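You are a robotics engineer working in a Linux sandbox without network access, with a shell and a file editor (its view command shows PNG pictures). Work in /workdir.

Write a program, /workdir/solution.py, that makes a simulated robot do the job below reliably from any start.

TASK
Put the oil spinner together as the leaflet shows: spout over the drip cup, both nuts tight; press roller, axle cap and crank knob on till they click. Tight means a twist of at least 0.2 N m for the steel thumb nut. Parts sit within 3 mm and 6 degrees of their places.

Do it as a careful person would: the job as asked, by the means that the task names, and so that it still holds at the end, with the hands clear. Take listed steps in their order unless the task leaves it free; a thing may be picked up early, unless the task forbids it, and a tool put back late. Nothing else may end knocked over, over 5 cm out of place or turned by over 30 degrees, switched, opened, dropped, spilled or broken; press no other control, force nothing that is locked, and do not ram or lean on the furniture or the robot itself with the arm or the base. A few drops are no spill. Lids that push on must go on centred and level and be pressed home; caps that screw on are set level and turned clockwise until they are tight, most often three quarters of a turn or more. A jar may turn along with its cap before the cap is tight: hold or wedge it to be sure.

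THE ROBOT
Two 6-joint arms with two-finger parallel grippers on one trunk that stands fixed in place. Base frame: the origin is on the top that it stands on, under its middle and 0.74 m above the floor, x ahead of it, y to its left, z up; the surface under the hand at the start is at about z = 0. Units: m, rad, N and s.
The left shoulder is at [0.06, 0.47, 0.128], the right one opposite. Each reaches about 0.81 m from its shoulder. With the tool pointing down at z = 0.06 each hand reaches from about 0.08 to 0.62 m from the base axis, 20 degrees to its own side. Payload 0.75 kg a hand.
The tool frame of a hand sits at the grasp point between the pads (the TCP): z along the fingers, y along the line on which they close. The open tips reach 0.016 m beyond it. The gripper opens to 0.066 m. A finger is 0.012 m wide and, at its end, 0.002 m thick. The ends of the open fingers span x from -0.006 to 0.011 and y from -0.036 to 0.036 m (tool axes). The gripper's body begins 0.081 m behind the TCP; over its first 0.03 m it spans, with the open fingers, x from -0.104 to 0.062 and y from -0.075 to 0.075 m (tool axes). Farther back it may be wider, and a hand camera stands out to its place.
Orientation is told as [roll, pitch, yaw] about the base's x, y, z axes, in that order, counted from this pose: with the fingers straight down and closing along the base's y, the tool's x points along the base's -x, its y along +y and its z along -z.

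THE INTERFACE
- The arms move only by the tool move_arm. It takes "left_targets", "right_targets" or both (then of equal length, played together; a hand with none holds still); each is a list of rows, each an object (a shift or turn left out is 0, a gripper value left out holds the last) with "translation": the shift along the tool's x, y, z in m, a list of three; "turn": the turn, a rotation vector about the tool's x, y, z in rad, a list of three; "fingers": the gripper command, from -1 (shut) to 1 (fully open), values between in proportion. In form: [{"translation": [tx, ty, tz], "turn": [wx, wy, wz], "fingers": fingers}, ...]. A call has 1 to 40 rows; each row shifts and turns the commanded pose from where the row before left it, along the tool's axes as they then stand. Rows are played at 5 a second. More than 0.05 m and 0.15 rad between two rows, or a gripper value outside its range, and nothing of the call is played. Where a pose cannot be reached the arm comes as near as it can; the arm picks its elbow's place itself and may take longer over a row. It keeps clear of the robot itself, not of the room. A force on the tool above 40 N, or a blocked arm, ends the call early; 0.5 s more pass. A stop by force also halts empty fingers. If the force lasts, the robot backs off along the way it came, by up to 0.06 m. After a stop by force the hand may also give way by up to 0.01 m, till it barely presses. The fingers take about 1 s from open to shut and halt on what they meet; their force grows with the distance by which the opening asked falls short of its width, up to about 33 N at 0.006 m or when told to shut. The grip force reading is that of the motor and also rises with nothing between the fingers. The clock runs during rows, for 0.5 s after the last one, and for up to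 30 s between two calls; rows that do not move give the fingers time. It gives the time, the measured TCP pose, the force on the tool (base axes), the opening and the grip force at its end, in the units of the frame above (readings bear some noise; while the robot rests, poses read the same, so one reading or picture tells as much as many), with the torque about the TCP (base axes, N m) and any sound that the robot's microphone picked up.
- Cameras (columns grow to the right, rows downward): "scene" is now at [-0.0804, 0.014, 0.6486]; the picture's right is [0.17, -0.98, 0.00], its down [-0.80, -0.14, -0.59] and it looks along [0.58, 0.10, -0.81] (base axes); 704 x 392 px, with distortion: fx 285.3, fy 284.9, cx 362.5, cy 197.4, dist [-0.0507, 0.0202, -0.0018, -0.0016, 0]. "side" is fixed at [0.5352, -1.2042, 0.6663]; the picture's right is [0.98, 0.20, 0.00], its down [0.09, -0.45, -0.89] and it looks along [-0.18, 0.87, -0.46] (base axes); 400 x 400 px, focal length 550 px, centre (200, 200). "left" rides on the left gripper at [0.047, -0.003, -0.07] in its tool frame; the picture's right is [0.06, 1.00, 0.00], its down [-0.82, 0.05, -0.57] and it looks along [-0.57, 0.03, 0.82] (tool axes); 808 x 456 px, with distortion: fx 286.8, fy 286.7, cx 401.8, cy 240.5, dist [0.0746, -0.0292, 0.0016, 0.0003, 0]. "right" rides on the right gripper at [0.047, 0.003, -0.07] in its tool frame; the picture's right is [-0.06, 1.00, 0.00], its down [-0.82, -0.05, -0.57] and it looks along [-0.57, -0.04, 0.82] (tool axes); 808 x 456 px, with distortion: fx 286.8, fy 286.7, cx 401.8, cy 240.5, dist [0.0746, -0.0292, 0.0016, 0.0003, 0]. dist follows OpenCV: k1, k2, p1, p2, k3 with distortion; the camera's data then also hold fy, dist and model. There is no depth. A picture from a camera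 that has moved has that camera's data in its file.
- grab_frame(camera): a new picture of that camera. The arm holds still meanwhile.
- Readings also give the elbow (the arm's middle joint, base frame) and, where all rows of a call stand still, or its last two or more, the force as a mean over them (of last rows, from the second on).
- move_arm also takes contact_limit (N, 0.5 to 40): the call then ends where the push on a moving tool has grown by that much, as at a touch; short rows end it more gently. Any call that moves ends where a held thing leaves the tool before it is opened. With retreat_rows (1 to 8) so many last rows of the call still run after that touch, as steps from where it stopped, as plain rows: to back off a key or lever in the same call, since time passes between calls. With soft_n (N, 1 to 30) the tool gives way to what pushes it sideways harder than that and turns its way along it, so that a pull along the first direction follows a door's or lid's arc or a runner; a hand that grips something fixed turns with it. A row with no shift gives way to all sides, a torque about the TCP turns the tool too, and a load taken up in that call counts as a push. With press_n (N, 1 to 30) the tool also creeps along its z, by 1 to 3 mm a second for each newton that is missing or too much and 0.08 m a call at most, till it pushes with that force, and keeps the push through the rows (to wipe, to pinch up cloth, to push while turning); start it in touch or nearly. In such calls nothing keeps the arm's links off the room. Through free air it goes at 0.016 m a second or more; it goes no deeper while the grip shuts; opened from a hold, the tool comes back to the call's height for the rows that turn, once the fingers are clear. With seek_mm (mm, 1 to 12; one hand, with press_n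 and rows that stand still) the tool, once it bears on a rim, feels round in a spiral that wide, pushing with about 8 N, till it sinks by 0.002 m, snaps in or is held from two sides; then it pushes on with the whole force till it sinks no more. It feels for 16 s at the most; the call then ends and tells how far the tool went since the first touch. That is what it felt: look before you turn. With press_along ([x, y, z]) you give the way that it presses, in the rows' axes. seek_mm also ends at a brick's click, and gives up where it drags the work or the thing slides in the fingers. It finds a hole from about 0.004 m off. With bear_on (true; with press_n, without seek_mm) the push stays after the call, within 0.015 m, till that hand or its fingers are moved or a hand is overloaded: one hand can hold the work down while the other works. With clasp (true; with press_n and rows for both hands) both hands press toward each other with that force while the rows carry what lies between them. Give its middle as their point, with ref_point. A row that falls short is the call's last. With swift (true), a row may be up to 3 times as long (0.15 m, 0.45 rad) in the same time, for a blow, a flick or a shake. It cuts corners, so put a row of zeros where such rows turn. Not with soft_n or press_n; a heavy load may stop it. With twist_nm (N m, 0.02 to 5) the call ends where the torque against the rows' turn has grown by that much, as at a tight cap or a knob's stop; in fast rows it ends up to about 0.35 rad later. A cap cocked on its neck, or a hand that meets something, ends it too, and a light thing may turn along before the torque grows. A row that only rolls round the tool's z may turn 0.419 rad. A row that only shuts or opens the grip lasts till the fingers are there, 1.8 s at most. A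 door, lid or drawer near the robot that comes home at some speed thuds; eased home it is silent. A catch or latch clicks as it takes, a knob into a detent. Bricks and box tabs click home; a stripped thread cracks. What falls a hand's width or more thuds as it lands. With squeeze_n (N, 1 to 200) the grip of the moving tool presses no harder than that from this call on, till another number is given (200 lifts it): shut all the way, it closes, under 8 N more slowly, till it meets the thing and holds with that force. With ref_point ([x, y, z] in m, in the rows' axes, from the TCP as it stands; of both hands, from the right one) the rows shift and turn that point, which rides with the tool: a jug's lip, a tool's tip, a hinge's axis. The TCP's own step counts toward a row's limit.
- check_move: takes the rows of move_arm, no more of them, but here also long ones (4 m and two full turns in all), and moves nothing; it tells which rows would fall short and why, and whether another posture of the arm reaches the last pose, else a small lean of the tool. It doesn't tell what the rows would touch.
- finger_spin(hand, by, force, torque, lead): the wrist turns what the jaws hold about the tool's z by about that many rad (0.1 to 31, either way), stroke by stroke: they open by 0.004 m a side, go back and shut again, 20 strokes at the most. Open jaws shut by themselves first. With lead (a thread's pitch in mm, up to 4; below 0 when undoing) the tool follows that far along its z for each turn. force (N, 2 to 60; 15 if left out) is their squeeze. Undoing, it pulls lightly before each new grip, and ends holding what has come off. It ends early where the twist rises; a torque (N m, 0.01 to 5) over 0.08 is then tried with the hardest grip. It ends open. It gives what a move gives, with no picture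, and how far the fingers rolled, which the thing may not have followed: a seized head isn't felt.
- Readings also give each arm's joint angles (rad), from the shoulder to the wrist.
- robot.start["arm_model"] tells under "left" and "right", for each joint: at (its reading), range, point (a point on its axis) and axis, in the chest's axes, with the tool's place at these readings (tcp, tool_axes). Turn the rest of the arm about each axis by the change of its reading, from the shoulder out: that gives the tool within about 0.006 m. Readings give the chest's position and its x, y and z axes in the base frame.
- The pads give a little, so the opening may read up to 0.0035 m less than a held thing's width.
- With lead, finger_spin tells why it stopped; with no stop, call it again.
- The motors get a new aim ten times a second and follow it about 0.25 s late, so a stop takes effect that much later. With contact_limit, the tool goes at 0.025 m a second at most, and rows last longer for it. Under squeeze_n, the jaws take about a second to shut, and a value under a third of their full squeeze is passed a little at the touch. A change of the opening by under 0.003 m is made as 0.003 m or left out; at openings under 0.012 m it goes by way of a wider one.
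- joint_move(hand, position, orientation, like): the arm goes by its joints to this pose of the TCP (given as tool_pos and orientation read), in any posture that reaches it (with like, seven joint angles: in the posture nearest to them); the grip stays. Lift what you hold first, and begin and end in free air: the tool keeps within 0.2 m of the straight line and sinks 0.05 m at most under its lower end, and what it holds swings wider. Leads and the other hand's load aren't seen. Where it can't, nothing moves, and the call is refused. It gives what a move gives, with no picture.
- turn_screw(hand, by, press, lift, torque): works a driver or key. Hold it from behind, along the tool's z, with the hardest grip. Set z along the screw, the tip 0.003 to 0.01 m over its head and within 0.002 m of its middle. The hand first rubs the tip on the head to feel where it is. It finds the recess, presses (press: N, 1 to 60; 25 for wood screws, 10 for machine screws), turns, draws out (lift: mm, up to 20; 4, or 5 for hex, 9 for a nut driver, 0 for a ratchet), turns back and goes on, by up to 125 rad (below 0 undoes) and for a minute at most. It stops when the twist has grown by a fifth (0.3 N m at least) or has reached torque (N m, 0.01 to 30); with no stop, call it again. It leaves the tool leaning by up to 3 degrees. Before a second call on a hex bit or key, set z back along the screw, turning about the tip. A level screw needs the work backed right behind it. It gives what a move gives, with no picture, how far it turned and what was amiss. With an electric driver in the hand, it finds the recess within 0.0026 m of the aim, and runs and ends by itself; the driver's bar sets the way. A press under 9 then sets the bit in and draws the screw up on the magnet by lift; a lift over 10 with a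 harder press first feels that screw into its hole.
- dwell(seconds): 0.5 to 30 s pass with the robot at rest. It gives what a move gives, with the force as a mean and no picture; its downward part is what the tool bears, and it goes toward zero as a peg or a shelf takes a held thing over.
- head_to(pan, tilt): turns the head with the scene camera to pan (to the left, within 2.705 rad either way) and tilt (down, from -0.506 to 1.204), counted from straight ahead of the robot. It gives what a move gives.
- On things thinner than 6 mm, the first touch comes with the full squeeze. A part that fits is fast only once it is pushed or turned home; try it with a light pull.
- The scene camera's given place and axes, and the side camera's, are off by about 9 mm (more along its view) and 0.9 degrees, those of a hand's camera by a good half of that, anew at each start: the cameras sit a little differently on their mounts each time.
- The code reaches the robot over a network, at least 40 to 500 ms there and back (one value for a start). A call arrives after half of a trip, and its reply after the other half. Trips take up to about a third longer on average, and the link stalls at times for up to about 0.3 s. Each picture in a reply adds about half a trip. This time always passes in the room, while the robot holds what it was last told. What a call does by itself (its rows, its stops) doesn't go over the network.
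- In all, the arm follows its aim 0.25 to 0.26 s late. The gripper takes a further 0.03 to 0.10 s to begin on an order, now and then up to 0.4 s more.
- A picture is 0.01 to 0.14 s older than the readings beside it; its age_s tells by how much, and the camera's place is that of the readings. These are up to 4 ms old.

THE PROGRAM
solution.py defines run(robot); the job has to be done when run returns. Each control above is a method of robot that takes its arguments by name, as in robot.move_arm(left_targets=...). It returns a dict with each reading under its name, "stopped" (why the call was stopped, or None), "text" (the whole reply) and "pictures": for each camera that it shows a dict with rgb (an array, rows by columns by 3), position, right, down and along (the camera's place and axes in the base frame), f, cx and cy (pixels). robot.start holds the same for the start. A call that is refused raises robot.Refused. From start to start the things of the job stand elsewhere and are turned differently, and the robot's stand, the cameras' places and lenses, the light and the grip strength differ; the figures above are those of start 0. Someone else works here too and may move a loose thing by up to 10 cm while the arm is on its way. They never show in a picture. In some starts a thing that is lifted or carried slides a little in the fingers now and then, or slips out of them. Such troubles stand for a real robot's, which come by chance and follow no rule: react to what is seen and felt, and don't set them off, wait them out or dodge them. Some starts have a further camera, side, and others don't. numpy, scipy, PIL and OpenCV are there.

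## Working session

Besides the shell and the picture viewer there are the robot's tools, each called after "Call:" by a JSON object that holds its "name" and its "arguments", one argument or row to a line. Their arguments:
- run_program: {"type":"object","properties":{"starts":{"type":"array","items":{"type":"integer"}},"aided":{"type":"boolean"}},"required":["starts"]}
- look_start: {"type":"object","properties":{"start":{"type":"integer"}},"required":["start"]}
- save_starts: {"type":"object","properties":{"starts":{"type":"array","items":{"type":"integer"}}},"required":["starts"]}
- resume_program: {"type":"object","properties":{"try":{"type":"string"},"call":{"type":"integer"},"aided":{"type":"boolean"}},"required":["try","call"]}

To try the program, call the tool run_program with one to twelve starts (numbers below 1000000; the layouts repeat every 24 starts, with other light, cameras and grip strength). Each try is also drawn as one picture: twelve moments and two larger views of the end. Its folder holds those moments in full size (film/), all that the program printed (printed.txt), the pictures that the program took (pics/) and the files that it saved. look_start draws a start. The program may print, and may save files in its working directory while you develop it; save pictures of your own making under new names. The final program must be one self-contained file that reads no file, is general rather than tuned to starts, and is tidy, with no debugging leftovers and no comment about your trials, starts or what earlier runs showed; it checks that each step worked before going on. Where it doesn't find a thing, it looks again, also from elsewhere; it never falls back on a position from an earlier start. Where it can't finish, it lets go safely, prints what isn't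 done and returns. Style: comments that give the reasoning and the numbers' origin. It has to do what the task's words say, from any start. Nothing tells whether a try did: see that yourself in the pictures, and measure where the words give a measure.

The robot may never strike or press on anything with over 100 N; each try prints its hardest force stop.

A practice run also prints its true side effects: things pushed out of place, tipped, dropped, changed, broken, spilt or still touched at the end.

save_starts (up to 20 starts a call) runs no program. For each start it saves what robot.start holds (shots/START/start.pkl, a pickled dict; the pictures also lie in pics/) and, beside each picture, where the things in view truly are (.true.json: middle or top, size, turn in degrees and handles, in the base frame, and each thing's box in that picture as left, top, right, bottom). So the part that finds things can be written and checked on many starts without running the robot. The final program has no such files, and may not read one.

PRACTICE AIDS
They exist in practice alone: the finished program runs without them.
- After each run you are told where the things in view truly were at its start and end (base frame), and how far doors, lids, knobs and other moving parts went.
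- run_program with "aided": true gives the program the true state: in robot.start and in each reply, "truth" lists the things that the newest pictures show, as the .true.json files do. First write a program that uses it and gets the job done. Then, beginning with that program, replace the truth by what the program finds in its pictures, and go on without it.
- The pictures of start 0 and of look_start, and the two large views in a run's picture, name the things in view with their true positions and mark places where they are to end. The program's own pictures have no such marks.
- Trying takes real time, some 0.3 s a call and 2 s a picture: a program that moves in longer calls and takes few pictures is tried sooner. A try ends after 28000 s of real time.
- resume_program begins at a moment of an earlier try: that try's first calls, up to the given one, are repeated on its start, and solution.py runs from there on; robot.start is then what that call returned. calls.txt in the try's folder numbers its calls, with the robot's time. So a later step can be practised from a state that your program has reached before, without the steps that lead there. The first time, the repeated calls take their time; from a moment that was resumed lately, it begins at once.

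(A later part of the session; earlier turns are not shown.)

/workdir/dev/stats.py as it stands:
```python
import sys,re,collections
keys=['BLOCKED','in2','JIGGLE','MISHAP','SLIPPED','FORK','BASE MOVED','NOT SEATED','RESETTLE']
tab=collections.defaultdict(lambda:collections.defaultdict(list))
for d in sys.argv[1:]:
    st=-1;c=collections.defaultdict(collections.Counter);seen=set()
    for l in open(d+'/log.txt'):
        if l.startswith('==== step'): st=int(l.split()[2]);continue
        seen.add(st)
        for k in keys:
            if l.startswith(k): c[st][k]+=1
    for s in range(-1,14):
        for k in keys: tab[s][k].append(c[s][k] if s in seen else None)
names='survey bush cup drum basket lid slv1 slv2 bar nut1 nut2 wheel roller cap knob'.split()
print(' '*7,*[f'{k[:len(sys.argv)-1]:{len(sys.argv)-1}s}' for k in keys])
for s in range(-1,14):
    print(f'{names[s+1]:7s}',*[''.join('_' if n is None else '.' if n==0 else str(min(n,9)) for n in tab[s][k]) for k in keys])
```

Call:
{"name": "run_program", "arguments": {
  "starts": [0,1,2,3,4,5,6,8],
  "aided": true
}}

```text
start 0: the program ran to its end; ended at 1103 s after 649 calls; force stops 0; side effects: none; picture: runs/039_start0/film.png
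truly, at the start (base frame, m): spinner base middle [0.325, 0.033, 0.084], turned -88.0 degrees; drip cup middle [0.214, -0.328, 0.014], turned -37.0 degrees; bearing bush middle [0.085, -0.231, 0.005], turned 82.0 degrees; spinner drum middle [0.56, 0.294, 0.04], turned 95.0 degrees; spinner basket middle [0.282, 0.298, 0.048], turned -85.0 degrees; spinner lid middle [0.269, 0.484, 0.011], turned 159.0 degrees; spacer sleeve middle [0.13, -0.085, 0.02], turned -131.0 degrees; spacer sleeve middle [0.336, -0.258, 0.02], turned 61.0 degrees; bridge bar middle [0.279, -0.173, 0.021], turned -169.0 degrees; hand wheel middle [0.496, -0.377, 0.013], turned 146.0 degrees; steel thumb nut middle [0.109, -0.173, 0.007], turned -112.0 degrees; steel thumb nut middle [0.472, -0.028, 0.007], turned -40.0 degrees; drive roller middle [0.445, -0.221, 0.009], turned -32.0 degrees; axle cap middle [0.507, -0.239, 0.007], turned 174.0 degrees; crank knob middle [0.407, 0.225, 0.009], turned 86.0 degrees; oil spinner leaflet middle [0.634, -0.01, 0.133], turned -90.0 degrees
truly, at the end (base frame, m): spinner base middle [0.325, 0.033, 0.084], turned -88.0 degrees; drip cup middle [0.258, 0.032, 0.028], turned -80.0 degrees; bearing bush middle [0.365, 0.034, 0.071], turned 24.0 degrees; spinner drum middle [0.353, 0.034, 0.09], turned -87.0 degrees; spinner basket middle [0.365, 0.034, 0.124], turned -107.0 degrees; spinner lid middle [0.366, 0.034, 0.135], turned 36.0 degrees; spacer sleeve middle [0.362, 0.146, 0.128], turned -71.0 degrees; spacer sleeve middle [0.369, -0.078, 0.128], turned 47.0 degrees; bridge bar middle [0.366, 0.034, 0.168], turned -88.0 degrees; hand wheel middle [0.367, -0.018, 0.17], turned -86.0 degrees; steel thumb nut middle [0.369, -0.078, 0.165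], turned -8.0 degrees; steel thumb nut middle [0.362, 0.146, 0.165], turned 167.0 degrees; drive roller middle [0.365, 0.034, 0.168], turned 30.0 degrees; axle cap middle [0.368, -0.018, 0.187], turned -152.0 degrees; crank knob middle [0.369, -0.047, 0.187], turned 168.0 degrees
Trouble: the thumb nut is no longer where it was.
Trouble: stopped in row 6 (left hand): the held thing left the tool; the commanded pose is now the measured one.
Trouble: the crank knob does not go onto its pin.

start 1: the program ran to its end; ended at 1047 s after 535 calls; force stops 0; side effects: none; picture: runs/039_start1/film.png
truly, at the start (base frame, m): spinner base middle [0.252, 0.002, 0.084], turned -90.0 degrees; drip cup middle [0.229, -0.208, 0.014], turned -106.0 degrees; bearing bush middle [0.371, -0.383, 0.005], turned -14.0 degrees; spinner drum middle [0.463, 0.35, 0.04], turned -4.0 degrees; spinner basket middle [0.226, 0.238, 0.048], turned -126.0 degrees; spinner lid middle [0.503, 0.535, 0.011], turned -86.0 degrees; spacer sleeve middle [0.459, -0.217, 0.02], turned -21.0 degrees; spacer sleeve middle [0.488, -0.142, 0.02], turned 66.0 degrees; bridge bar middle [0.577, -0.386, 0.021], turned 79.0 degrees; hand wheel middle [0.092, -0.325, 0.013], turned 11.0 degrees; steel thumb nut middle [0.486, 0.07, 0.007], turned -150.0 degrees; steel thumb nut middle [0.296, -0.304, 0.007], turned 39.0 degrees; drive roller middle [0.421, 0.003, 0.009], turned 85.0 degrees; axle cap middle [0.435, -0.168, 0.007], turned 104.0 degrees; crank knob middle [0.265, 0.404, 0.009], turned -11.0 degrees; oil spinner leaflet middle [0.634, -0.01, 0.133], turned -90.0 degrees
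truly, at the end (base frame, m): spinner base middle [0.252, 0.002, 0.084], turned -90.0 degrees; drip cup middle [0.185, 0.003, 0.028], turned 165.0 degrees; spinner drum middle [0.281, 0.002, 0.09], turned -90.0 degrees; spinner basket middle [0.293, 0.002, 0.124], turned -125.0 degrees; spinner lid middle [0.293, 0.001, 0.135], turned -175.0 degrees; spacer sleeve middle [0.293, -0.11, 0.128], turned -19.0 degrees; spacer sleeve middle [0.293, 0.114, 0.128], turned 142.0 degrees; bridge bar middle [0.293, 0.001, 0.168], turned -90.0 degrees; hand wheel middle [0.293, -0.05, 0.17], turned -90.0 degrees; steel thumb nut middle [0.293, 0.114, 0.165], turned -24.0 degrees; steel thumb nut middle [0.293, -0.11, 0.165], turned -159.0 degrees; drive roller middle [0.293, 0.002, 0.168], turned 129.0 degrees; axle cap middle [0.293, -0.05, 0.187], turned 120.0 degrees; crank knob middle [0.293, -0.079, 0.187], turned 90.0 degrees
Trouble: the hand wheel is no longer where it was.

start 2: the program ran to its end; ended at 1038 s after 628 calls; force stops 0; side effects: none; picture: runs/039_start2/film.png
truly, at the start (base frame, m): spinner base middle [0.334, 0.05, 0.084], turned -90.0 degrees; drip cup middle [0.222, -0.143, 0.014], turned 13.0 degrees; bearing bush middle [0.167, -0.337, 0.005], turned -142.0 degrees; spinner drum middle [0.58, 0.324, 0.04], turned -78.0 degrees; spinner basket middle [0.227, 0.275, 0.048], turned -85.0 degrees; spinner lid middle [0.567, 0.536, 0.011], turned 166.0 degrees; spacer sleeve middle [0.268, -0.355, 0.02], turned 138.0 degrees; spacer sleeve middle [0.165, -0.283, 0.02], turned -143.0 degrees; bridge bar middle [0.435, -0.312, 0.021], turned 163.0 degrees; hand wheel middle [0.423, -0.185, 0.013], turned 56.0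 degrees; steel thumb nut middle [0.153, 0.048, 0.007], turned 18.0 degrees; steel thumb nut middle [0.05, -0.224, 0.007], turned 106.0 degrees; drive roller middle [0.485, -0.083, 0.009], turned 132.0 degrees; axle cap middle [0.213, -0.342, 0.007], turned -75.0 degrees; crank knob middle [0.375, 0.242, 0.009], turned -68.0 degrees; oil spinner leaflet middle [0.634, -0.01, 0.133], turned -90.0 degrees
truly, at the end (base frame, m): spinner base middle [0.334, 0.05, 0.084], turned -90.0 degrees; drip cup middle [0.268, 0.05, 0.028], turned -31.0 degrees; spinner drum middle [0.363, 0.05, 0.09], turned -90.0 degrees; spinner basket middle [0.375, 0.049, 0.124], turned -85.0 degrees; spinner lid middle [0.376, 0.05, 0.135], turned 120.0 degrees; spacer sleeve middle [0.375, -0.062, 0.128], turned 167.0 degrees; spacer sleeve middle [0.375, 0.162, 0.128], turned -83.0 degrees; bridge bar middle [0.375, 0.05, 0.168], turned -90.0 degrees; hand wheel middle [0.375, -0.002, 0.17], turned -90.0 degrees; steel thumb nut middle [0.375, 0.162, 0.165], turned -177.0 degrees; steel thumb nut middle [0.375, -0.062, 0.165], turned -156.0 degrees; drive roller middle [0.375, 0.049, 0.168], turned 146.0 degrees; axle cap middle [0.375, -0.002, 0.187], turned 178.0 degrees; crank knob middle [0.375, -0.031, 0.187], turned 162.0 degrees
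Trouble: the crank knob does not go onto its pin.
Trouble: the crank knob lies the other way round.

start 3: the program ran to its end; ended at 1198 s after 621 calls; force stops 0; side effects: none; picture: runs/039_start3/film.png
truly, at the start (base frame, m): spinner base middle [0.334, -0.05, 0.084], turned -90.0 degrees; drip cup middle [0.4, -0.361, 0.014], turned 58.0 degrees; bearing bush middle [0.232, -0.476, 0.005], turned 75.0 degrees; spinner drum middle [0.585, 0.339, 0.04], turned 172.0 degrees; spinner basket middle [0.132, 0.058, 0.048], turned 1.0 degrees; spinner lid middle [0.375, 0.394, 0.011], turned -72.0 degrees; spacer sleeve middle [0.167, -0.37, 0.02], turned 31.0 degrees; spacer sleeve middle [0.215, -0.384, 0.02], turned -42.0 degrees; bridge bar middle [0.497, -0.328, 0.021], turned -87.0 degrees; hand wheel middle [0.416, -0.517, 0.013], turned -177.0 degrees; steel thumb nut middle [0.196, -0.067, 0.007], turned -84.0 degrees; steel thumb nut middle [0.287, -0.231, 0.007], turned -107.0 degrees; drive roller middle [0.485, -0.142, 0.009], turned -17.0 degrees; axle cap middle [0.333, -0.321, 0.007], turned -32.0 degrees; crank knob middle [0.143, 0.34, 0.009], turned -76.0 degrees; oil spinner leaflet middle [0.634, -0.11, 0.133], turned -90.0 degrees
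truly, at the end (base frame, m): spinner base middle [0.334, -0.05, 0.084], turned -91.0 degrees; drip cup middle [0.267, -0.049, 0.028], turned 44.0 degrees; bearing bush middle [0.374, -0.05, 0.071], turned -150.0 degrees; spinner drum middle [0.363, -0.051, 0.09], turned -90.0 degrees; spinner basket middle [0.375, -0.051, 0.124], turned -24.0 degrees; spinner lid middle [0.376, -0.051, 0.135], turned -102.0 degrees; spacer sleeve middle [0.374, -0.162, 0.128], turned 106.0 degrees; spacer sleeve middle [0.376, 0.061, 0.128], turned -148.0 degrees; bridge bar middle [0.374, -0.051, 0.168], turned -91.0 degrees; hand wheel middle [0.373, -0.102, 0.17], turned -90.0 degrees; steel thumb nut middle [0.376, 0.062, 0.165], turned 159.0 degrees; steel thumb nut middle [0.374, -0.162, 0.165], turned 81.0 degrees; drive roller middle [0.375, -0.051, 0.168], turned -16.0 degrees; axle cap middle [0.374, -0.102, 0.187], turned -1.0 degrees; crank knob middle [0.373, -0.131, 0.187], turned 87.0 degrees
Trouble: no free way for the left hand.

start 4: the program ran to its end; ended at 1217 s after 565 calls; force stops 0; side effects: none; picture: runs/039_start4/film.png
truly, at the start (base frame, m): spinner base middle [0.234, 0.05, 0.084], turned -90.0 degrees; drip cup middle [0.004, -0.334, 0.014], turned 91.0 degrees; bearing bush middle [0.435, -0.305, 0.005], turned -13.0 degrees; spinner drum middle [0.403, 0.319, 0.04], turned -160.0 degrees; spinner basket middle [0.197, 0.288, 0.048], turned -79.0 degrees; spinner lid middle [0.396, 0.514, 0.011], turned -1.0 degrees; spacer sleeve middle [0.2, -0.347, 0.02], turned 156.0 degrees; spacer sleeve middle [0.036, -0.136, 0.02], turned 101.0 degrees; bridge bar middle [0.365, -0.228, 0.021], turned -98.0 degrees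; hand wheel middle [0.238, -0.19, 0.013], turned -25.0 degrees; steel thumb nut middle [0.277, -0.282, 0.007], turned -49.0 degrees; steel thumb nut middle [0.169, -0.297, 0.007], turned -102.0 degrees; drive roller middle [0.271, -0.333, 0.009], turned 64.0 degrees; axle cap middle [0.062, -0.293, 0.007], turned -26.0 degrees; crank knob middle [0.381, 0.125, 0.009], turned -152.0 degrees; oil spinner leaflet middle [0.534, -0.01, 0.133], turned -90.0 degrees
truly, at the end (base frame, m): spinner base middle [0.233, 0.05, 0.084], turned -90.0 degrees; drip cup middle [0.165, 0.05, 0.028], turned 152.0 degrees; bearing bush middle [0.274, 0.05, 0.071], turned 48.0 degrees; spinner drum middle [0.261, 0.051, 0.09], turned -89.0 degrees; spinner basket middle [0.274, 0.051, 0.124], turned -78.0 degrees; spinner lid middle [0.273, 0.05, 0.135], turned -90.0 degrees; spacer sleeve middle [0.275, -0.061, 0.128], turned -163.0 degrees; spacer sleeve middle [0.273, 0.163, 0.128], turned -164.0 degrees; bridge bar middle [0.273, 0.05, 0.168], turned -90.0 degrees; hand wheel middle [0.274, -0.001, 0.17], turned -90.0 degrees; steel thumb nut middle [0.273, 0.163, 0.165], turned 92.0 degrees; steel thumb nut middle [0.275, -0.061, 0.165], turned 31.0 degrees; drive roller middle [0.274, 0.051, 0.168], turned 125.0 degrees; axle cap middle [0.274, -0.001, 0.187], turned 99.0 degrees; crank knob middle [0.274, -0.03, 0.187], turned 106.0 degrees

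start 5: the program ran to its end; ended at 172 s after 87 calls; force stops 0; side effects: spin bush is still touched; picture: runs/039_start5/film.png
truly, at the start (base frame, m): spinner base middle [0.242, 0.029, 0.084], turned -20.0 degrees; drip cup middle [0.235, -0.247, 0.014], turned -129.0 degrees; bearing bush middle [0.395, -0.278, 0.005], turned 21.0 degrees; spinner drum middle [0.565, 0.355, 0.04], turned -33.0 degrees; spinner basket middle [0.28, 0.26, 0.048], turned 85.0 degrees; spinner lid middle [0.228, 0.488, 0.011], turned 122.0 degrees; spacer sleeve middle [0.113, -0.265, 0.02], turned 64.0 degrees; spacer sleeve middle [0.173, -0.181, 0.02], turned 122.0 degrees; bridge bar middle [0.472, -0.237, 0.021], turned -83.0 degrees; hand wheel middle [0.37, -0.175, 0.013], turned -70.0 degrees; steel thumb nut middle [0.171, -0.376, 0.007], turned 127.0 degrees; steel thumb nut middle [0.343, -0.424, 0.007], turned -173.0 degrees; drive roller middle [0.491, 0.079, 0.009], turned -157.0 degrees; axle cap middle [0.115, -0.339, 0.007], turned -26.0 degrees; crank knob middle [0.424, 0.3, 0.009], turned -135.0 degrees; oil spinner leaflet middle [0.627, -0.009, 0.133], turned -91.0 degrees
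truly, at the end (base frame, m): spinner base middle [0.242, 0.029, 0.084], turned -20.0 degrees; drip cup middle [0.235, -0.247, 0.014], turned -129.0 degrees; bearing bush middle [0.257, 0.069, 0.127], turned 73.0 degrees; spinner drum middle [0.565, 0.355, 0.04], turned -33.0 degrees; spinner basket middle [0.28, 0.26, 0.048], turned 85.0 degrees; spinner lid middle [0.228, 0.488, 0.011], turned 122.0 degrees; spacer sleeve middle [0.113, -0.265, 0.02], turned 64.0 degrees; spacer sleeve middle [0.173, -0.181, 0.02], turned 122.0 degrees; bridge bar middle [0.472, -0.237, 0.021], turned -83.0 degrees; hand wheel middle [0.37, -0.175, 0.013], turned -70.0 degrees; steel thumb nut middle [0.171, -0.376, 0.007], turned 127.0 degrees; steel thumb nut middle [0.343, -0.424, 0.007], turned -173.0 degrees; drive roller middle [0.491, 0.079, 0.009], turned -157.0 degrees; axle cap middle [0.115, -0.339, 0.007], turned -26.0 degrees; crank knob middle [0.424, 0.3, 0.009], turned -135.0 degrees; oil spinner leaflet middle [0.627, -0.009, 0.133], turned -91.0 degrees
Trouble: the bearing bush has turned in the fingers.
Trouble: no place to put the bearing bush down.
Trouble: no place to put the bearing bush down.
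Trouble: no place to put the bearing bush down.
Trouble: no place to put the bearing bush down.
Trouble: no place to put the bearing bush down.
Trouble: no place to put the bearing bush down.
Traceback (most recent call last):
  File "solution.py", line 2543, in run
    assert b.persist(b.do,STEPS[k])
           ~~~~~~~~~^^^^^^^^^^^^^^^
AssertionError

start 6: the program ran to its end; ended at 922 s after 550 calls; force stops 0; side effects: none; picture: runs/039_start6/film.png
truly, at the start (base frame, m): spinner base middle [0.344, 0.024, 0.084], turned -88.0 degrees; drip cup middle [0.156, 0.033, 0.014], turned 6.0 degrees; bearing bush middle [0.217, -0.366, 0.005], turned -60.0 degrees; spinner drum middle [0.472, 0.307, 0.04], turned -165.0 degrees; spinner basket middle [0.242, 0.302, 0.048], turned -113.0 degrees; spinner lid middle [0.473, 0.544, 0.011], turned -82.0 degrees; spacer sleeve middle [0.486, 0.004, 0.02], turned 176.0 degrees; spacer sleeve middle [0.184, -0.053, 0.02], turned 17.0 degrees; bridge bar middle [0.513, -0.361, 0.021], turned -44.0 degrees; hand wheel middle [0.362, -0.185, 0.013], turned 31.0 degrees; steel thumb nut middle [0.276, -0.166, 0.007], turned -72.0 degrees; steel thumb nut middle [0.276, -0.287, 0.007], turned -15.0 degrees; drive roller middle [0.291, -0.339, 0.009], turned 39.0 degrees; axle cap middle [0.302, -0.436, 0.007], turned -151.0 degrees; crank knob middle [0.632, 0.363, 0.009], turned 62.0 degrees; oil spinner leaflet middle [0.634, -0.01, 0.133], turned -90.0 degrees
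truly, at the end (base frame, m): spinner base middle [0.344, 0.024, 0.084], turned -88.0 degrees; drip cup middle [0.275, 0.022, 0.031], turned 81.0 degrees; bearing bush middle [0.385, 0.025, 0.071], turned 167.0 degrees; spinner drum middle [0.373, 0.024, 0.09], turned -88.0 degrees; spinner basket middle [0.385, 0.025, 0.124], turned -126.0 degrees; spinner lid middle [0.385, 0.026, 0.135], turned -155.0 degrees; spacer sleeve middle [0.38, 0.138, 0.128], turned -151.0 degrees; spacer sleeve middle [0.389, -0.087, 0.128], turned -25.0 degrees; bridge bar middle [0.385, 0.025, 0.168], turned -88.0 degrees; hand wheel middle [0.386, -0.026, 0.17], turned -89.0 degrees; steel thumb nut middle [0.381, 0.138, 0.165], turned 108.0 degrees; steel thumb nut middle [0.389, -0.086, 0.165], turned 100.0 degrees; drive roller middle [0.385, 0.025, 0.168], turned 162.0 degrees; axle cap middle [0.386, -0.026, 0.187], turned -89.0 degrees; crank knob middle [0.387, -0.055, 0.187], turned -147.0 degrees

start 8: the program ran to its end; ended at 1260 s after 651 calls; force stops 0; side effects: none; picture: runs/039_start8/film.png
truly, at the start (base frame, m): spinner base middle [0.335, 0.034, 0.084], turned -89.0 degrees; drip cup middle [0.47, -0.262, 0.014], turned -112.0 degrees; bearing bush middle [0.267, -0.33, 0.005], turned 74.0 degrees; spinner drum middle [0.523, 0.314, 0.04], turned -103.0 degrees; spinner basket middle [0.327, 0.255, 0.048], turned -83.0 degrees; spinner lid middle [0.283, 0.507, 0.011], turned 126.0 degrees; spacer sleeve middle [0.036, -0.115, 0.02], turned 116.0 degrees; spacer sleeve middle [0.349, -0.302, 0.02], turned 102.0 degrees; bridge bar middle [0.567, -0.373, 0.021], turned -102.0 degrees; hand wheel middle [0.257, -0.183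, 0.013], turned 105.0 degrees; steel thumb nut middle [0.469, -0.158, 0.007], turned -79.0 degrees; steel thumb nut middle [0.454, -0.384, 0.007], turned -178.0 degrees; drive roller middle [0.477, -0.047, 0.009], turned 129.0 degrees; axle cap middle [0.199, -0.309, 0.007], turned -171.0 degrees; crank knob middle [0.462, 0.528, 0.009], turned -70.0 degrees; oil spinner leaflet middle [0.634, -0.01, 0.133], turned -90.0 degrees
truly, at the end (base frame, m): spinner base middle [0.335, 0.036, 0.084], turned -89.0 degrees; drip cup middle [0.268, 0.036, 0.028], turned -126.0 degrees; bearing bush middle [0.376, 0.038, 0.071], turned 75.0 degrees; spinner drum middle [0.364, 0.037, 0.09], turned -89.0 degrees; spinner basket middle [0.376, 0.037, 0.124], turned -67.0 degrees; spinner lid middle [0.376, 0.038, 0.135], turned 83.0 degrees; spacer sleeve middle [0.374, 0.149, 0.128], turned -123.0 degrees; spacer sleeve middle [0.377, -0.075, 0.128], turned 103.0 degrees; bridge bar middle [0.375, 0.037, 0.168], turned -89.0 degrees; hand wheel middle [0.375, -0.015, 0.17], turned -89.0 degrees; steel thumb nut middle [0.374, 0.149, 0.165], turned 131.0 degrees; steel thumb nut middle [0.378, -0.075, 0.165], turned -6.0 degrees; drive roller middle [0.376, 0.037, 0.168], turned 115.0 degrees; axle cap middle [0.376, -0.015, 0.187], turned -80.0 degrees; crank knob middle [0.376, -0.044, 0.187], turned 106.0 degrees
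Trouble: the basket is no longer where it was.
Trouble: the basket is no longer where it was.
Trouble: the crank knob does not click.
```

```bash
cd /workdir; python dev/stats.py runs/039_start*; grep -n -B32 -m1 "MISHAP" runs/039_start5/log.txt | cut -c1-220
```

```text
        BLOCKED  in2      JIGGLE   MISHAP   SLIPPED  FORK     BASE MOV NOT SEAT RESETTLE
survey  ........ ........ ........ 1....... ........ ........ ........ ........ ........
bush    .1...1.. ........ ........ .....7.. .....2.. ........ ........ ........ ........
cup     ....._.. ....._.. ....._.. ....._.. .1..._.. ....._.. ....._.. ....._.. ....._..
drum    ....._.. ....._.. ....._.. ...1._.. 11121_11 ....._.. ....._.. ....._.. ....._..
basket  ....._.. .1..._.. ....._.. 1...._.2 ....._.. ....._.. ....._.. ....._.. ....._..
lid     ....._.. ....._.. .8..._.. ....._.. ....._.. ....._.. ....._.. ....._.. ....._..
slv1    ....._.. ....._.. ...3._.. ....._.. ....._.. ....._.. ....._.. ....._.. ....._..
slv2    ....._.. 1...1_.1 ....._.. ....._.. ....1_.. ....._.. ....._.. ....._.. ....._..
bar     ..1.._.. ...1._.. ....._.. ....._.. ....._.. ....._.. ....._.. ....._.. ....._..
nut1    ....._.. ....._.. ....._.. ....._.. 1...._.. ....._.. 1.1.1_11 ....._.. ...1._..
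nut2    ....._.. ....._.. ....._.. ....._.. ....1_.. ....._.. 1.11._.. ....._.. ....._..
wheel   ...1._.. ...1._.. ....._.. .1..._.. ....._.. ....._.. ....._.. ....._.. ....._..
roller  ....._.. ....1_.. ....._.. ....._.. ....._.. ....._.. ....._.. ....._.. ....._..
cap     ....._2. ....._.. ....._.. ....._.. ....._.1 ....._.. ....._.. ....._.. ....._..
knob    9191._.2 ...1._.1 ....._.. 1.2.._.1 11..._.. ....._.. ....._.. ....._.. ....._..
72-later axle cap 2.25
73-later crank knob 0.50
74-==== step 0 call 68 time 130.90 cpu 25.88
75-chain bearing bush 2.99 [('right', np.int64(6))]
76-move bearing bush right True 15.00
77-measure bearing bush 0.88 [-0.11 -0.64  0.04]
78-      [v0071_000]
79-measure bearing bush 0.67 [-0.18 -0.1   0.07]
80-      [v0073_001]
81-gripped bearing bush 20.70 30.10
82-      T [ 248.43 -276.22    5.  ] tilt 0 yaw 41.00 [0.0, 0.01] B [0.242, 0.029] -20.00  inhand err [ 0.05  1.65 -0.11]
83-grip bearing bush 0.75 110 [ 0.01 -0.21 -0.02 -0.64 -0.01 -0.1 ] free 0.78 [ 0.28 -1.69 -0.07 -0.21 -0.02  0.34]
84-      [v0075_002]
85-      T [ -0.18   0.44 126.  ] tilt 0 yaw 96.00 [0.121, 0.131] B [0.242, 0.029] -20.00  inhand err [-0.6   1.32  0.64]
86-slip? bearing bush 0.70 1.23 [ 0.01  3.98  0.01  0.78  0.14 -1.94] 20.70 votes 112 26 8 23
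87-SLIPPED
88-base 0.68 440 [0.22 0.3  0.   0.16] 0.52
89-   drift 0.68 440 [ 0.27 -0.09  0.18]
90-      [v0078_003]
91-   off [-1.88  3.36 -0.1  -2.05 -0.84 56.11]
92-      T [  0.41   1.72 113.  ] tilt 4 yaw 96.00 [0.107, 0.119] B [0.242, 0.029] -20.00  inhand err [ 0.24  2.14 -1.28]
93-slip? bearing bush 0.72 0.24 [-0.56 -0.58  0.17 -0.09 -0.04  0.19] 20.70 votes 106 0 0 0
94-base 0.69 406 [ 0.05 -0.05  0.34 -0.19] 0.43
95-   drift 0.69 406 [ 0.06  0.34 -0.2 ]
96-      [v0080_004]
97-   off [-0.29 -0.13 -0.02 -0.43 -0.71 43.18]
98-settled 0.48 2.78
99-in 1.14 [ 0.25 -1.07 -0.12  2.72  0.33 36.14] [3.5, 7.7, 16.1]
100-BLOCKED
101-      T [ -0.18   0.44 112.  ] tilt 9 yaw 93.00 [0.105, 0.119] B [0.242, 0.029] -20.00  inhand err [-0.57  1.77 -0.88]
102-slip? bearing bush 0.61 3.30 [-0.44  8.85  0.21 -0.47 -0.03  0.88] 20.70 votes 106 69 0 53
103-SLIPPED
104:MISHAP the bearing bush has turned in the fingers 
```

```bash
cd /workdir && cat src/f_plan.py
```

```text
# ---------------------------------------------------------------- room to move

class Hull:
    """A convex piece of the hand or its load, in the tool's frame."""

    def __init__(self, corners):
        self.corners = corners
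        self.planes = np.unique(ConvexHull(corners).equations.round(6), axis=0).astype(np.float32)

    @classmethod
    def tapered(cls, *sections):
        """From cross-sections (z, x from, x to, y from, y to), in mm."""
        return cls(np.array([(x, y, z) for z, *sides in sections for x, y in box(*sides)]) * MM)

    @classmethod
    def round_load(cls, part, grip):
        """An upright prism round a part, which sits at grip in the tool's frame."""
        plan = part.body.cloud[:, :2]
        plan = np.unique(plan[(plan @ ring(1, 0, 16)[0][:, :2].T).argmax(0)], axis=0)
        return cls(apply(grip, np.vstack([np.c_[plan, np.full(len(plan), z)] for z in (0, part.height)])))

    def distance(self, points):
        return (points @ self.planes[:, :3].T + self.planes[:, 3]).max(-1)


# From the gripper's given sizes and its pictures. A finger's y counts outwards from its pad.
FINGERTIP = Hull.tapered((15.5, -2, 11.5, 0, 2.5), (-32, -22, 22, 0, 24))
FINGER_ROOT = Hull.tapered((-32, -22, 22, 0, 24), (-48, -28, 40, 0, 42), (-81, -38, 55, 0, 42))
GRIPPER = [Hull.tapered((-81, -45, 62, -75, 75), (-125, -45, 62, -75, 75)),       # rail
           Hull.tapered((-81, -104, -30, -30, 30), (-150, -104, -30, -30, 30)),   # the bracket beside it
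           Hull.tapered((-125, -45, 45, -45, 45), (-240, -45, 45, -45, 45))]      # wrist
FOREARM_RADIUS = 40 * MM
FAR_ENOUGH = 30 * MM    # gaps are not told apart beyond this
SLIM = 4 * MM           # the fingertips' place is known that much better than the rest of the hand's

# The robot's own standing parts, measured in the pictures: the mast, which leans back, and the arms' feet.
# An arm keeps some 25 mm off its own foot, so the feet are taken to be as wide as the plates under them.
ROBOT = Body(Tube(52, 0, 85), Tube(32, 60, 400, turn=spin(Y, -20 * DEG), at=(20, 0, 0)),
             *[Tube(105, 0, 170, at=(60, y, 0)) for y in (-470, 470)])


def hand_gap(poses, opening, points, load=None):
    """The least distance from the hand, and its load, to any of the points, for each tool pose."""
    hulls = [FINGERTIP, FINGER_ROOT, *GRIPPER] + ([load] if load else [])
    corners = np.vstack([hull.corners for hull in hulls] + [(0, -0.075, 0)])
    low, high = corners.min(0) - FAR_ENOUGH, corners.max(0) + FAR_ENOUGH
    gaps = np.full(len(poses), FAR_ENOUGH)
    for first in range(0, len(poses), 32):
        some = poses[first:first + 32]
        bounds = apply(some, corners).reshape(-1, 3)
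        near = points[((points > bounds.min(0) - FAR_ENOUGH) & (points < bounds.max(0) + FAR_ENOUGH)).all(1)]
        local = apply(inv(some), near).astype(np.float32)
        inside = ((local > low) & (local < high)).all(-1)
        local = local[inside]
        mirrored = np.c_[local[:, X], abs(local[:, Y]) - np.float32(opening / 2), local[:, Z]]
        distances = np.full(inside.shape, FAR_ENOUGH)
        distances[inside] = np.min([FINGERTIP.distance(mirrored) + SLIM, FINGER_ROOT.distance(mirrored)]
                                   + [hull.distance(local) for hull in hulls[2:]], axis=0)
        gaps[first:first + 32] = distances.min(1, initial=FAR_ENOUGH)
    return gaps


def hand_corners(opening, load=None):
    """The corners of the fingertips, and those of all the rest."""
    tips, roots = (np.vstack([(hull.corners + [0, opening / 2, 0]) * [1, side, 1] for side in (-1, 1)])
                   for hull in (FINGERTIP, FINGER_ROOT))
    return tips, np.vstack([roots] + [hull.corners for hull in GRIPPER + ([load] if load else [])])


class Room:
    """What the hands have to keep clear of: points on things, the table and the wall behind the leaflet."""

    def __init__(self, points, wall, floor=0.0):
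        self.points, self.wall, self.floor = points, wall, floor

    def above(self, floor):
        """The room for a hand that takes something from that level as it would from the table."""
        return Room(self.points[self.points[:, Z] > floor + 2 * MM], self.wall, floor)

    @cached_property
    def plan(self):
        return cKDTree(self.points[self.points[:, Z] < 0.15, :2])

    def gap(self, arm, angles, opening, load=None):
        """The distance to things and the wall, and the height of the lowest corner, for each set of angles."""
        elbow, wrist, tool = (arm.root @ pose for pose in links(angles + arm.zeros))
        tips, rest = (apply(tool, corners) for corners in hand_corners(opening, load))
        gaps = np.minimum(hand_gap(tool, opening, self.points, load),
                          self.wall - np.maximum(tips[..., X].max(1), rest[..., X].max(1)))
        forearm = np.linspace(elbow[:, :3, 3], wrist[:, :3, 3], 8)[2:]
        gaps = np.minimum(gaps, self.tall_tree.query(forearm, distance_upper_bound=0.08)[0].min(0) - FOREARM_RADIUS)
        return gaps, np.minimum(tips[..., Z].min(1) + SLIM, rest[..., Z].min(1))

    @cached_property
    def tall_tree(self):
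        return cKDTree(self.points[self.points[:, Z] > 0.08])

    def way(self, arm, goal, opening, load=None):
        """Stations (joint angles) of a short, free way to the goal, or None."""
        ends = np.array([arm.angles, goal])
        end_places = arm.pose_at(ends)[:, :3, 3]

        def leeway(angles):
            gaps, heights = self.gap(arm, angles, opening, load)
            return np.minimum(gaps, heights / 3)    # well above the table, where a small part may lie unseen

        def detours(end):
            pose = arm.pose_at(end)
            inward = unit((arm.root[:3, 3] - pose[:3, 3]) * [1, 1, 0])
            rise, pull = grid([0, 0.03, 0.06, 0.1, 0.15, 0.2], [0, 0.04, 0.09, 0.16])
            angles, spare = arm.solve(shift(pull * inward[X], pull * inward[Y], rise) @ pose)
            return [end] + list(angles[1:][spare[1:] > 0])

        def travel(start, end):
            return length((end - start) * [0.4, 0.4, 0.3, 0.15, 0.15, 0.08])

        def free(start, end):
            key = start.tobytes() + end.tobytes()
            if key not in known:
                angles = np.linspace(start, end, int(travel(start, end) / 0.012) + 2)
                # The arm trails its path by up to 10 mm; near the ends it goes slowly and may pass closer.
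                from_ends = length(arm.pose_at(angles)[:, None, :3, 3] - end_places)
                known[key] = (leeway(angles) >= np.minimum((at_ends - 2 * MM + 0.1 * from_ends).min(1), 18 * MM)).all()
            return known[key]

        known, at_ends = {}, leeway(ends)
        ways = [(ends[0], up, down, ends[1]) for up in detours(ends[0]) for down in detours(ends[1])]
        for stations in sorted(ways, key=lambda way: sum(map(travel, way, way[1:]))):
            if free(*stations[:2]) and free(*stations[2:]) and free(*stations[1:3]):
                return [stations[0]] + [b for a, b in zip(stations, stations[1:]) if travel(a, b) > 0]
        return None


# ---------------------------------------------------------------- grips and routes

TILTS = np.array([-40, -30, -20, -10, 0, 8, 15, 22, 30, 37, 45, 55]) * DEG   # positive lowers the camera's side
SIDE_TILTS = np.r_[70:181:15, 195:311:15] * DEG
PLAY = 7 * MM       # between each open pad and the part
REGRIP = 10.0       # the price of setting a part down and taking it again; the other prices count against it


def open_for(part):
    return min(part.width * MM + 2 * PLAY, FULL_OPENING)


def pad_of(part):
    """The point of the tool that comes to lie between the pads on the part: 4 mm up from the fingertips."""
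    return np.array([part.pad, 0, 11.5]) * MM


def lift_for(part):
    """From the grip up to where the fingertips are well above the part."""
    return max(part.height - part.floor * MM + 35 * MM, 55 * MM)


def grasps_of(part, tilts):
    """Tool frames in the part's frame, grips by tilts, and which of them the part's own shape allows."""
    hands = spin(Y, -tilts) @ DOWNWARD @ shift(*-pad_of(part))
    tips = apply(hands, FINGERTIP.corners[FINGERTIP.corners[:, Z] > 0])[..., Z]
    heights = np.select([np.cos(tilts) > 0.5, np.cos(tilts) < -0.5],
                        [part.floor * MM - tips.min(1), part.height - part.floor * MM - tips.max(1)], part.height / 2)
    x, y, heading = np.array(part.grips).T
    grasps = (shift(x * MM, y * MM) @ spin(Z, heading))[:, None] @ shift(z=heights) @ hands
    allowed = hand_gap(grasps.reshape(-1, 4, 4), open_for(part), part.body.cloud) > SLIM + 0.5 * MM
    return grasps, allowed.reshape(grasps.shape[:2])


@dataclass
class Move:
    arm: Arm
    grasp: np.ndarray    # the tool in the part's frame as it is taken
    target: np.ndarray   # where the part is brought
    final: bool


@dataclass
class Stop:
    """A place where a part is taken or put down, with a price for each arm, grip and tilt."""

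    pose: np.ndarray
    lift: float          # how far the hand goes straight up and down there
    room: Room
    prices: np.ndarray
    checked: np.ndarray  # for each arm, whether nearness is in the prices yet


class Router:
    """Finds the cheapest chain of grips that takes a part from where it lies to its goal.

    Prices are for lean, stretch and nearness to other things, and for being like a tool pose that has failed.
    A move costs the prices at both its ends. Nearness is slow to work out, so it is added only where it counts.
    """

    def __init__(self, arms, part, grasps, allowed, failed, slack=0.0):
        self.arms, self.part, self.grasps, self.allowed, self.failed = arms, part, grasps, allowed, failed
        self.slack = slack    # how much nearer to things than planned a hand may be once it holds the part

    @classmethod
    def for_loose(cls, arms, thing, failed):
        return cls(arms, thing.part, *grasps_of(thing.part, np.r_[TILTS, SIDE_TILTS] if thing.lean else TILTS), failed)

    @classmethod
    def for_held(cls, arm, failed):
        """The grip is given, but a round part may still be put down at any heading."""
        grasps = (spin(Z, HEADINGS if arm.held.part.is_round else HEADINGS[:1]) @ inv(arm.held.pose))[:, None]
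        return cls([arm], arm.held.part, grasps, np.ones(grasps.shape[:2], bool), failed, 3 * MM)

    def stop(self, pose, room, lift=None, extra=0.0):
        lift = lift or lift_for(self.part)
        tools = pose @ self.grasps
        usable = self.allowed & (abs(tools[..., Z, Y]) < 0.5) & (tools[..., Z, Z] < -0.45)
        tools, prices = tools[usable], np.full((len(self.arms),) + usable.shape, np.inf)
        tilt, roll = np.arctan2(-tools[:, Z, X], -tools[:, Z, Z]) / DEG, np.arcsin(tools[:, Z, Y]) / DEG
        tips, rest = (apply(tools, corners)[..., Z].min(1) - room.floor + self.slack
                      for corners in hand_corners(open_for(self.part)))
        common = (0.025 * abs(tilt) + 0.05 * np.maximum(-tilt, 0) + 0.3 * np.maximum(abs(roll) - 7, 0)
                  + np.where((tips > 0.3 * MM) & (rest > 6 * MM), 0, np.inf))
        for other in self.failed:
            common += 6 * ((length(tools[:, :3, 3] - other[:3, 3]) < 0.03) & (np.einsum("nij,ij->n", tools[:, :3, :3], other[:3, :3]) > 2.8))
        for arm, own in zip(self.arms, prices):
            (angles, spare), spare_above = arm.solve(tools), arm.solve(shift(z=lift) @ tools)[1]
            spare = np.minimum(spare, spare_above)
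            price = 0.5 * angles[:, 3] ** 2 + 0.15 * angles[:, 5] ** 2 + np.maximum(2 - spare / SUPPLE, 0) ** 2
            own[usable] = np.where(spare > 0, common + price, np.inf)
        return Stop(pose, lift, room, prices + extra, np.zeros(len(self.arms), bool))

    def check(self, stop, number):
        """Raises an arm's prices by how near its open hand comes to other things on its way down."""
        arm, usable = self.arms[number], np.isfinite(stop.prices[number])
        gaps, least = np.full(usable.sum(), FAR_ENOUGH), 6 * MM - self.slack
        for rise in span(0, stop.lift, 35 * MM):
            left = gaps > least
            if left.any():
                angles = arm.solve(shift(z=rise) @ stop.pose @ self.grasps[usable][left])[0]
                gaps[left] = np.minimum(gaps[left], stop.room.gap(arm, angles, open_for(self.part))[0])
        stop.prices[number][usable] += np.where(gaps > least, 4 * np.maximum((22 * MM - gaps) / (16 * MM), 0) ** 2, np.inf)
        stop.checked[number] = True

    def cheapest_of(self, stops):
        """The stop, the grasp and the price that are best for a single taking or putting down."""
        while stops:
            stop = min(stops, key=lambda stop: stop.prices.min() + 0.5 * (not stop.checked.all()))
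            arm, grip, tilt = np.unravel_index(stop.prices.argmin(), stop.prices.shape)
            if stop.checked[arm] or not np.isfinite(stop.prices.min()):
                return stop, self.grasps[grip, tilt], stop.prices.min()
            self.check(stop, arm)
        return None, None, np.inf

    def spots(self, room, leans):
        """Stops at free places on the table, the roomier the cheaper."""
        part, found = self.part, []
        x, y = grid(span(0.09, 0.45, 0.03), span(-0.39, 0.39, 0.03))
        for lean in leans:
            plan = apply(part.resting(lean), part.body.cloud)[:, :2]
            plan = plan[ConvexHull(plan).vertices]
            plan = np.vstack([np.linspace(a, b, 1 + int(length(b - a) / 0.02), endpoint=False)
                              for a, b in zip(plan, np.roll(plan, 1, 0))] + [(0, 0)])
            yaws = HEADINGS[:1] if part.is_round and lean == UPRIGHT else HEADINGS[::2]
            for yaw in yaws:
                stands = shift(x, y) @ spin(Z, yaw)
                free = room.plan.query(apply(stands, np.c_[plan, np.zeros(len(plan))])[..., :2])[0].min(1)
                price = 30 * np.maximum(0.07 - free, 0)
                chosen, apart = [], 0.04 if len(yaws) == 1 else 0.08
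                for k in np.argsort(price + 0.1 * abs(y)):
                    if free[k] > 18 * MM and all(np.hypot(x[k] - x[j], y[k] - y[j]) > apart for j in chosen):
                        chosen.append(k)
                found += [self.stop(stands[k] @ part.resting(lean), room, extra=price[k]) for k in chosen]
        return found

    def first_move(self, start, goal, direct=True):
        """The first move of the cheapest chain, or None. Without direct the chain has a stop on the table."""
        stops = [start, goal]
        chain, total = self.cheapest_chain(stops, 1) if direct else (None, np.inf)
        if total > REGRIP + 2:
            stops += self.spots(goal.room, self.part.rests if lean_of(start.pose) > LYING / 2 else [UPRIGHT])
            other, other_total = self.cheapest_chain(stops, 3)
            chain, total = (other, other_total) if other_total < total else (chain, total)
        if chain is None:
            return None
        arm, kind, stop = chain[0]
        grip, tilt = ((start.prices[arm, :, kind].argmin(), kind) if self.part.is_round
                      else np.unravel_index(kind, self.allowed.shape))
        note("chain", self.part.name, total, [(self.arms[a].side, k) for a, k, _ in chain])
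        return Move(self.arms[arm], self.grasps[grip, tilt], stops[stop].pose, stop == 1)

    def cheapest_chain(self, stops, most):
        """The cheapest chain from the first stop to the second, as [(arm, kind of grasp, stop)], and its price.

        It has one move if most is 1, else from two up to most.
        """
        while True:
            # A round part may be put down at another heading, so only the tilt has to match at both ends.
            prices = np.array([(stop.prices.min(1) if self.part.is_round else stop.prices.reshape(len(self.arms), -1))
                               + 0.5 * ~stop.checked[:, None] for stop in stops]).reshape(len(stops), -1)
            reached, history, best = np.r_[0, np.full(len(stops) - 1, np.inf)], [], (np.inf, 0)
            for count in range(1, most + 1):
                taken = reached[:, None] + prices
                put = taken.min(0) + prices
                history.append((taken.argmin(0), put.argmin(1)))
                reached = put.min(1)
                if (count > 1 or most == 1) and reached[1] < best[0]:
                    best = (reached[1], count)
                reached[:2] = np.inf
                reached += REGRIP
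            if best[1] == 0:
                return None, np.inf
            chain, stop, unchecked = [], 1, set()
            for source, way in history[best[1] - 1::-1]:
                arm, kind = divmod(way[stop], prices.shape[1] // len(self.arms))
                chain.insert(0, (arm, kind, stop))
                unchecked |= {(end, arm) for end in (stop, source[way[stop]]) if not stops[end].checked[arm]}
                stop = source[way[stop]]
            if not unchecked:
                return chain, best[0]
            for stop, arm in unchecked:
                self.check(stops[stop], arm)


def free_arc(arm, room, axis, grasp, opening):
    """The widest range of headings (high, low) through which the hand can go round an upright axis at that grasp."""
    headings = np.arange(0, 720, 4) * DEG
    angles, spare = arm.solve(axis @ spin(Z, headings) @ grasp)
    usable = (spare > 0) & (abs(angles[:, 3]) < 1.3) & (abs(angles[:, 5]) < 2.7)
    usable[:90][usable[:90]] = usable[90:][usable[90:]] = room.gap(arm, angles[:90][usable[:90]], opening)[0] > 9 * MM
    for least in np.array([1, 0.75, 0.5, 0.25]) * SUPPLE:    # the arm stretches further only to make up a radian
        widest = max(np.split(np.arange(len(headings)), np.flatnonzero(~usable | (spare < least))), key=len)
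        if len(widest) > 15:
            break
    return (headings[widest[-1]], headings[widest[1]]) if len(widest) > 1 else (0.0, 0.0)
```

```bash
cd /workdir && sed -n 104,130p runs/039_start5/log.txt | cut -c1-200; cat dev/off.py; sed -n 1,72p runs/039_start5/log.txt | grep -E "calib|errors|resid" | cut -c1-250
```

```text
MISHAP the bearing bush has turned in the fingers 
MISHAP no place to put the bearing bush down 
MISHAP no place to put the bearing bush down 
MISHAP no place to put the bearing bush down 
MISHAP no place to put the bearing bush down 
MISHAP no place to put the bearing bush down 
MISHAP no place to put the bearing bush down 
Traceback (most recent call last):
  File "solution.py", line 2543, in run
    assert b.persist(b.do,STEPS[k])
           ~~~~~~~~~^^^^^^^^^^^^^^^
AssertionError

"""Offline helpers: load a run's state and pictures."""
import sys,json,glob,re,os,pickle;sys.path.insert(0,'/workdir')
os.chdir('/tmp')
import solution as S
from solution import *
U6=np.repeat([DEG,MM],3)
def load(f):
    d=json.load(open(f[:-4]+'.json'));d['rgb']=cv2.imread(f)[...,::-1].copy();return d
class R:
    start={};Refused=Exception
def state(run,k): return S.restore(R(),f'/workdir/runs/{run}/state{k:02d}.pkl')[0]
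def pics(run):
    """grab_frame call number -> file"""
    calls=[int(l.split()[0]) for l in open(f'/workdir/runs/{run}/calls.txt') if 'grab_frame' in l]
    fs=sorted((f for f in glob.glob(f'/workdir/runs/{run}/pics/*.png') if not f.split('/')[-1].startswith('000')),key=lambda f:int(f.split('/')[-1].split('_')[0]))
    assert len(calls)==len(fs),(len(calls),len(fs))
    return dict(zip(calls,fs))
def view_of(job,f,opening):
    arm=job.arms[0 if 'left' in f.split('/')[-1] else 1]
    v=View(load(f),opening);v.angles=angles_for(inv(arm.shoulder)@v.read@inv(arm.read_mount))[0];arm.place_view(v);return v
def draw(view,items,scale=2,gamma=0.7):
    im=cv2.resize(((view.rgb.clip(0,255)/255)**gamma*255).astype(np.uint8)[...,::-1],None,fx=scale,fy=scale,interpolation=cv2.INTER_CUBIC)
    for k,(body,pose,*o) in enumerate(items):
        for q in view.outline(body,pose,*o)[1]:
            cv2.circle(im,tuple(np.round((q+.5)*scale-.5).astype(int).tolist()),1,[(0,0,255),(0,255,0),(255,0,255)][k%3],-1)
    return im
```

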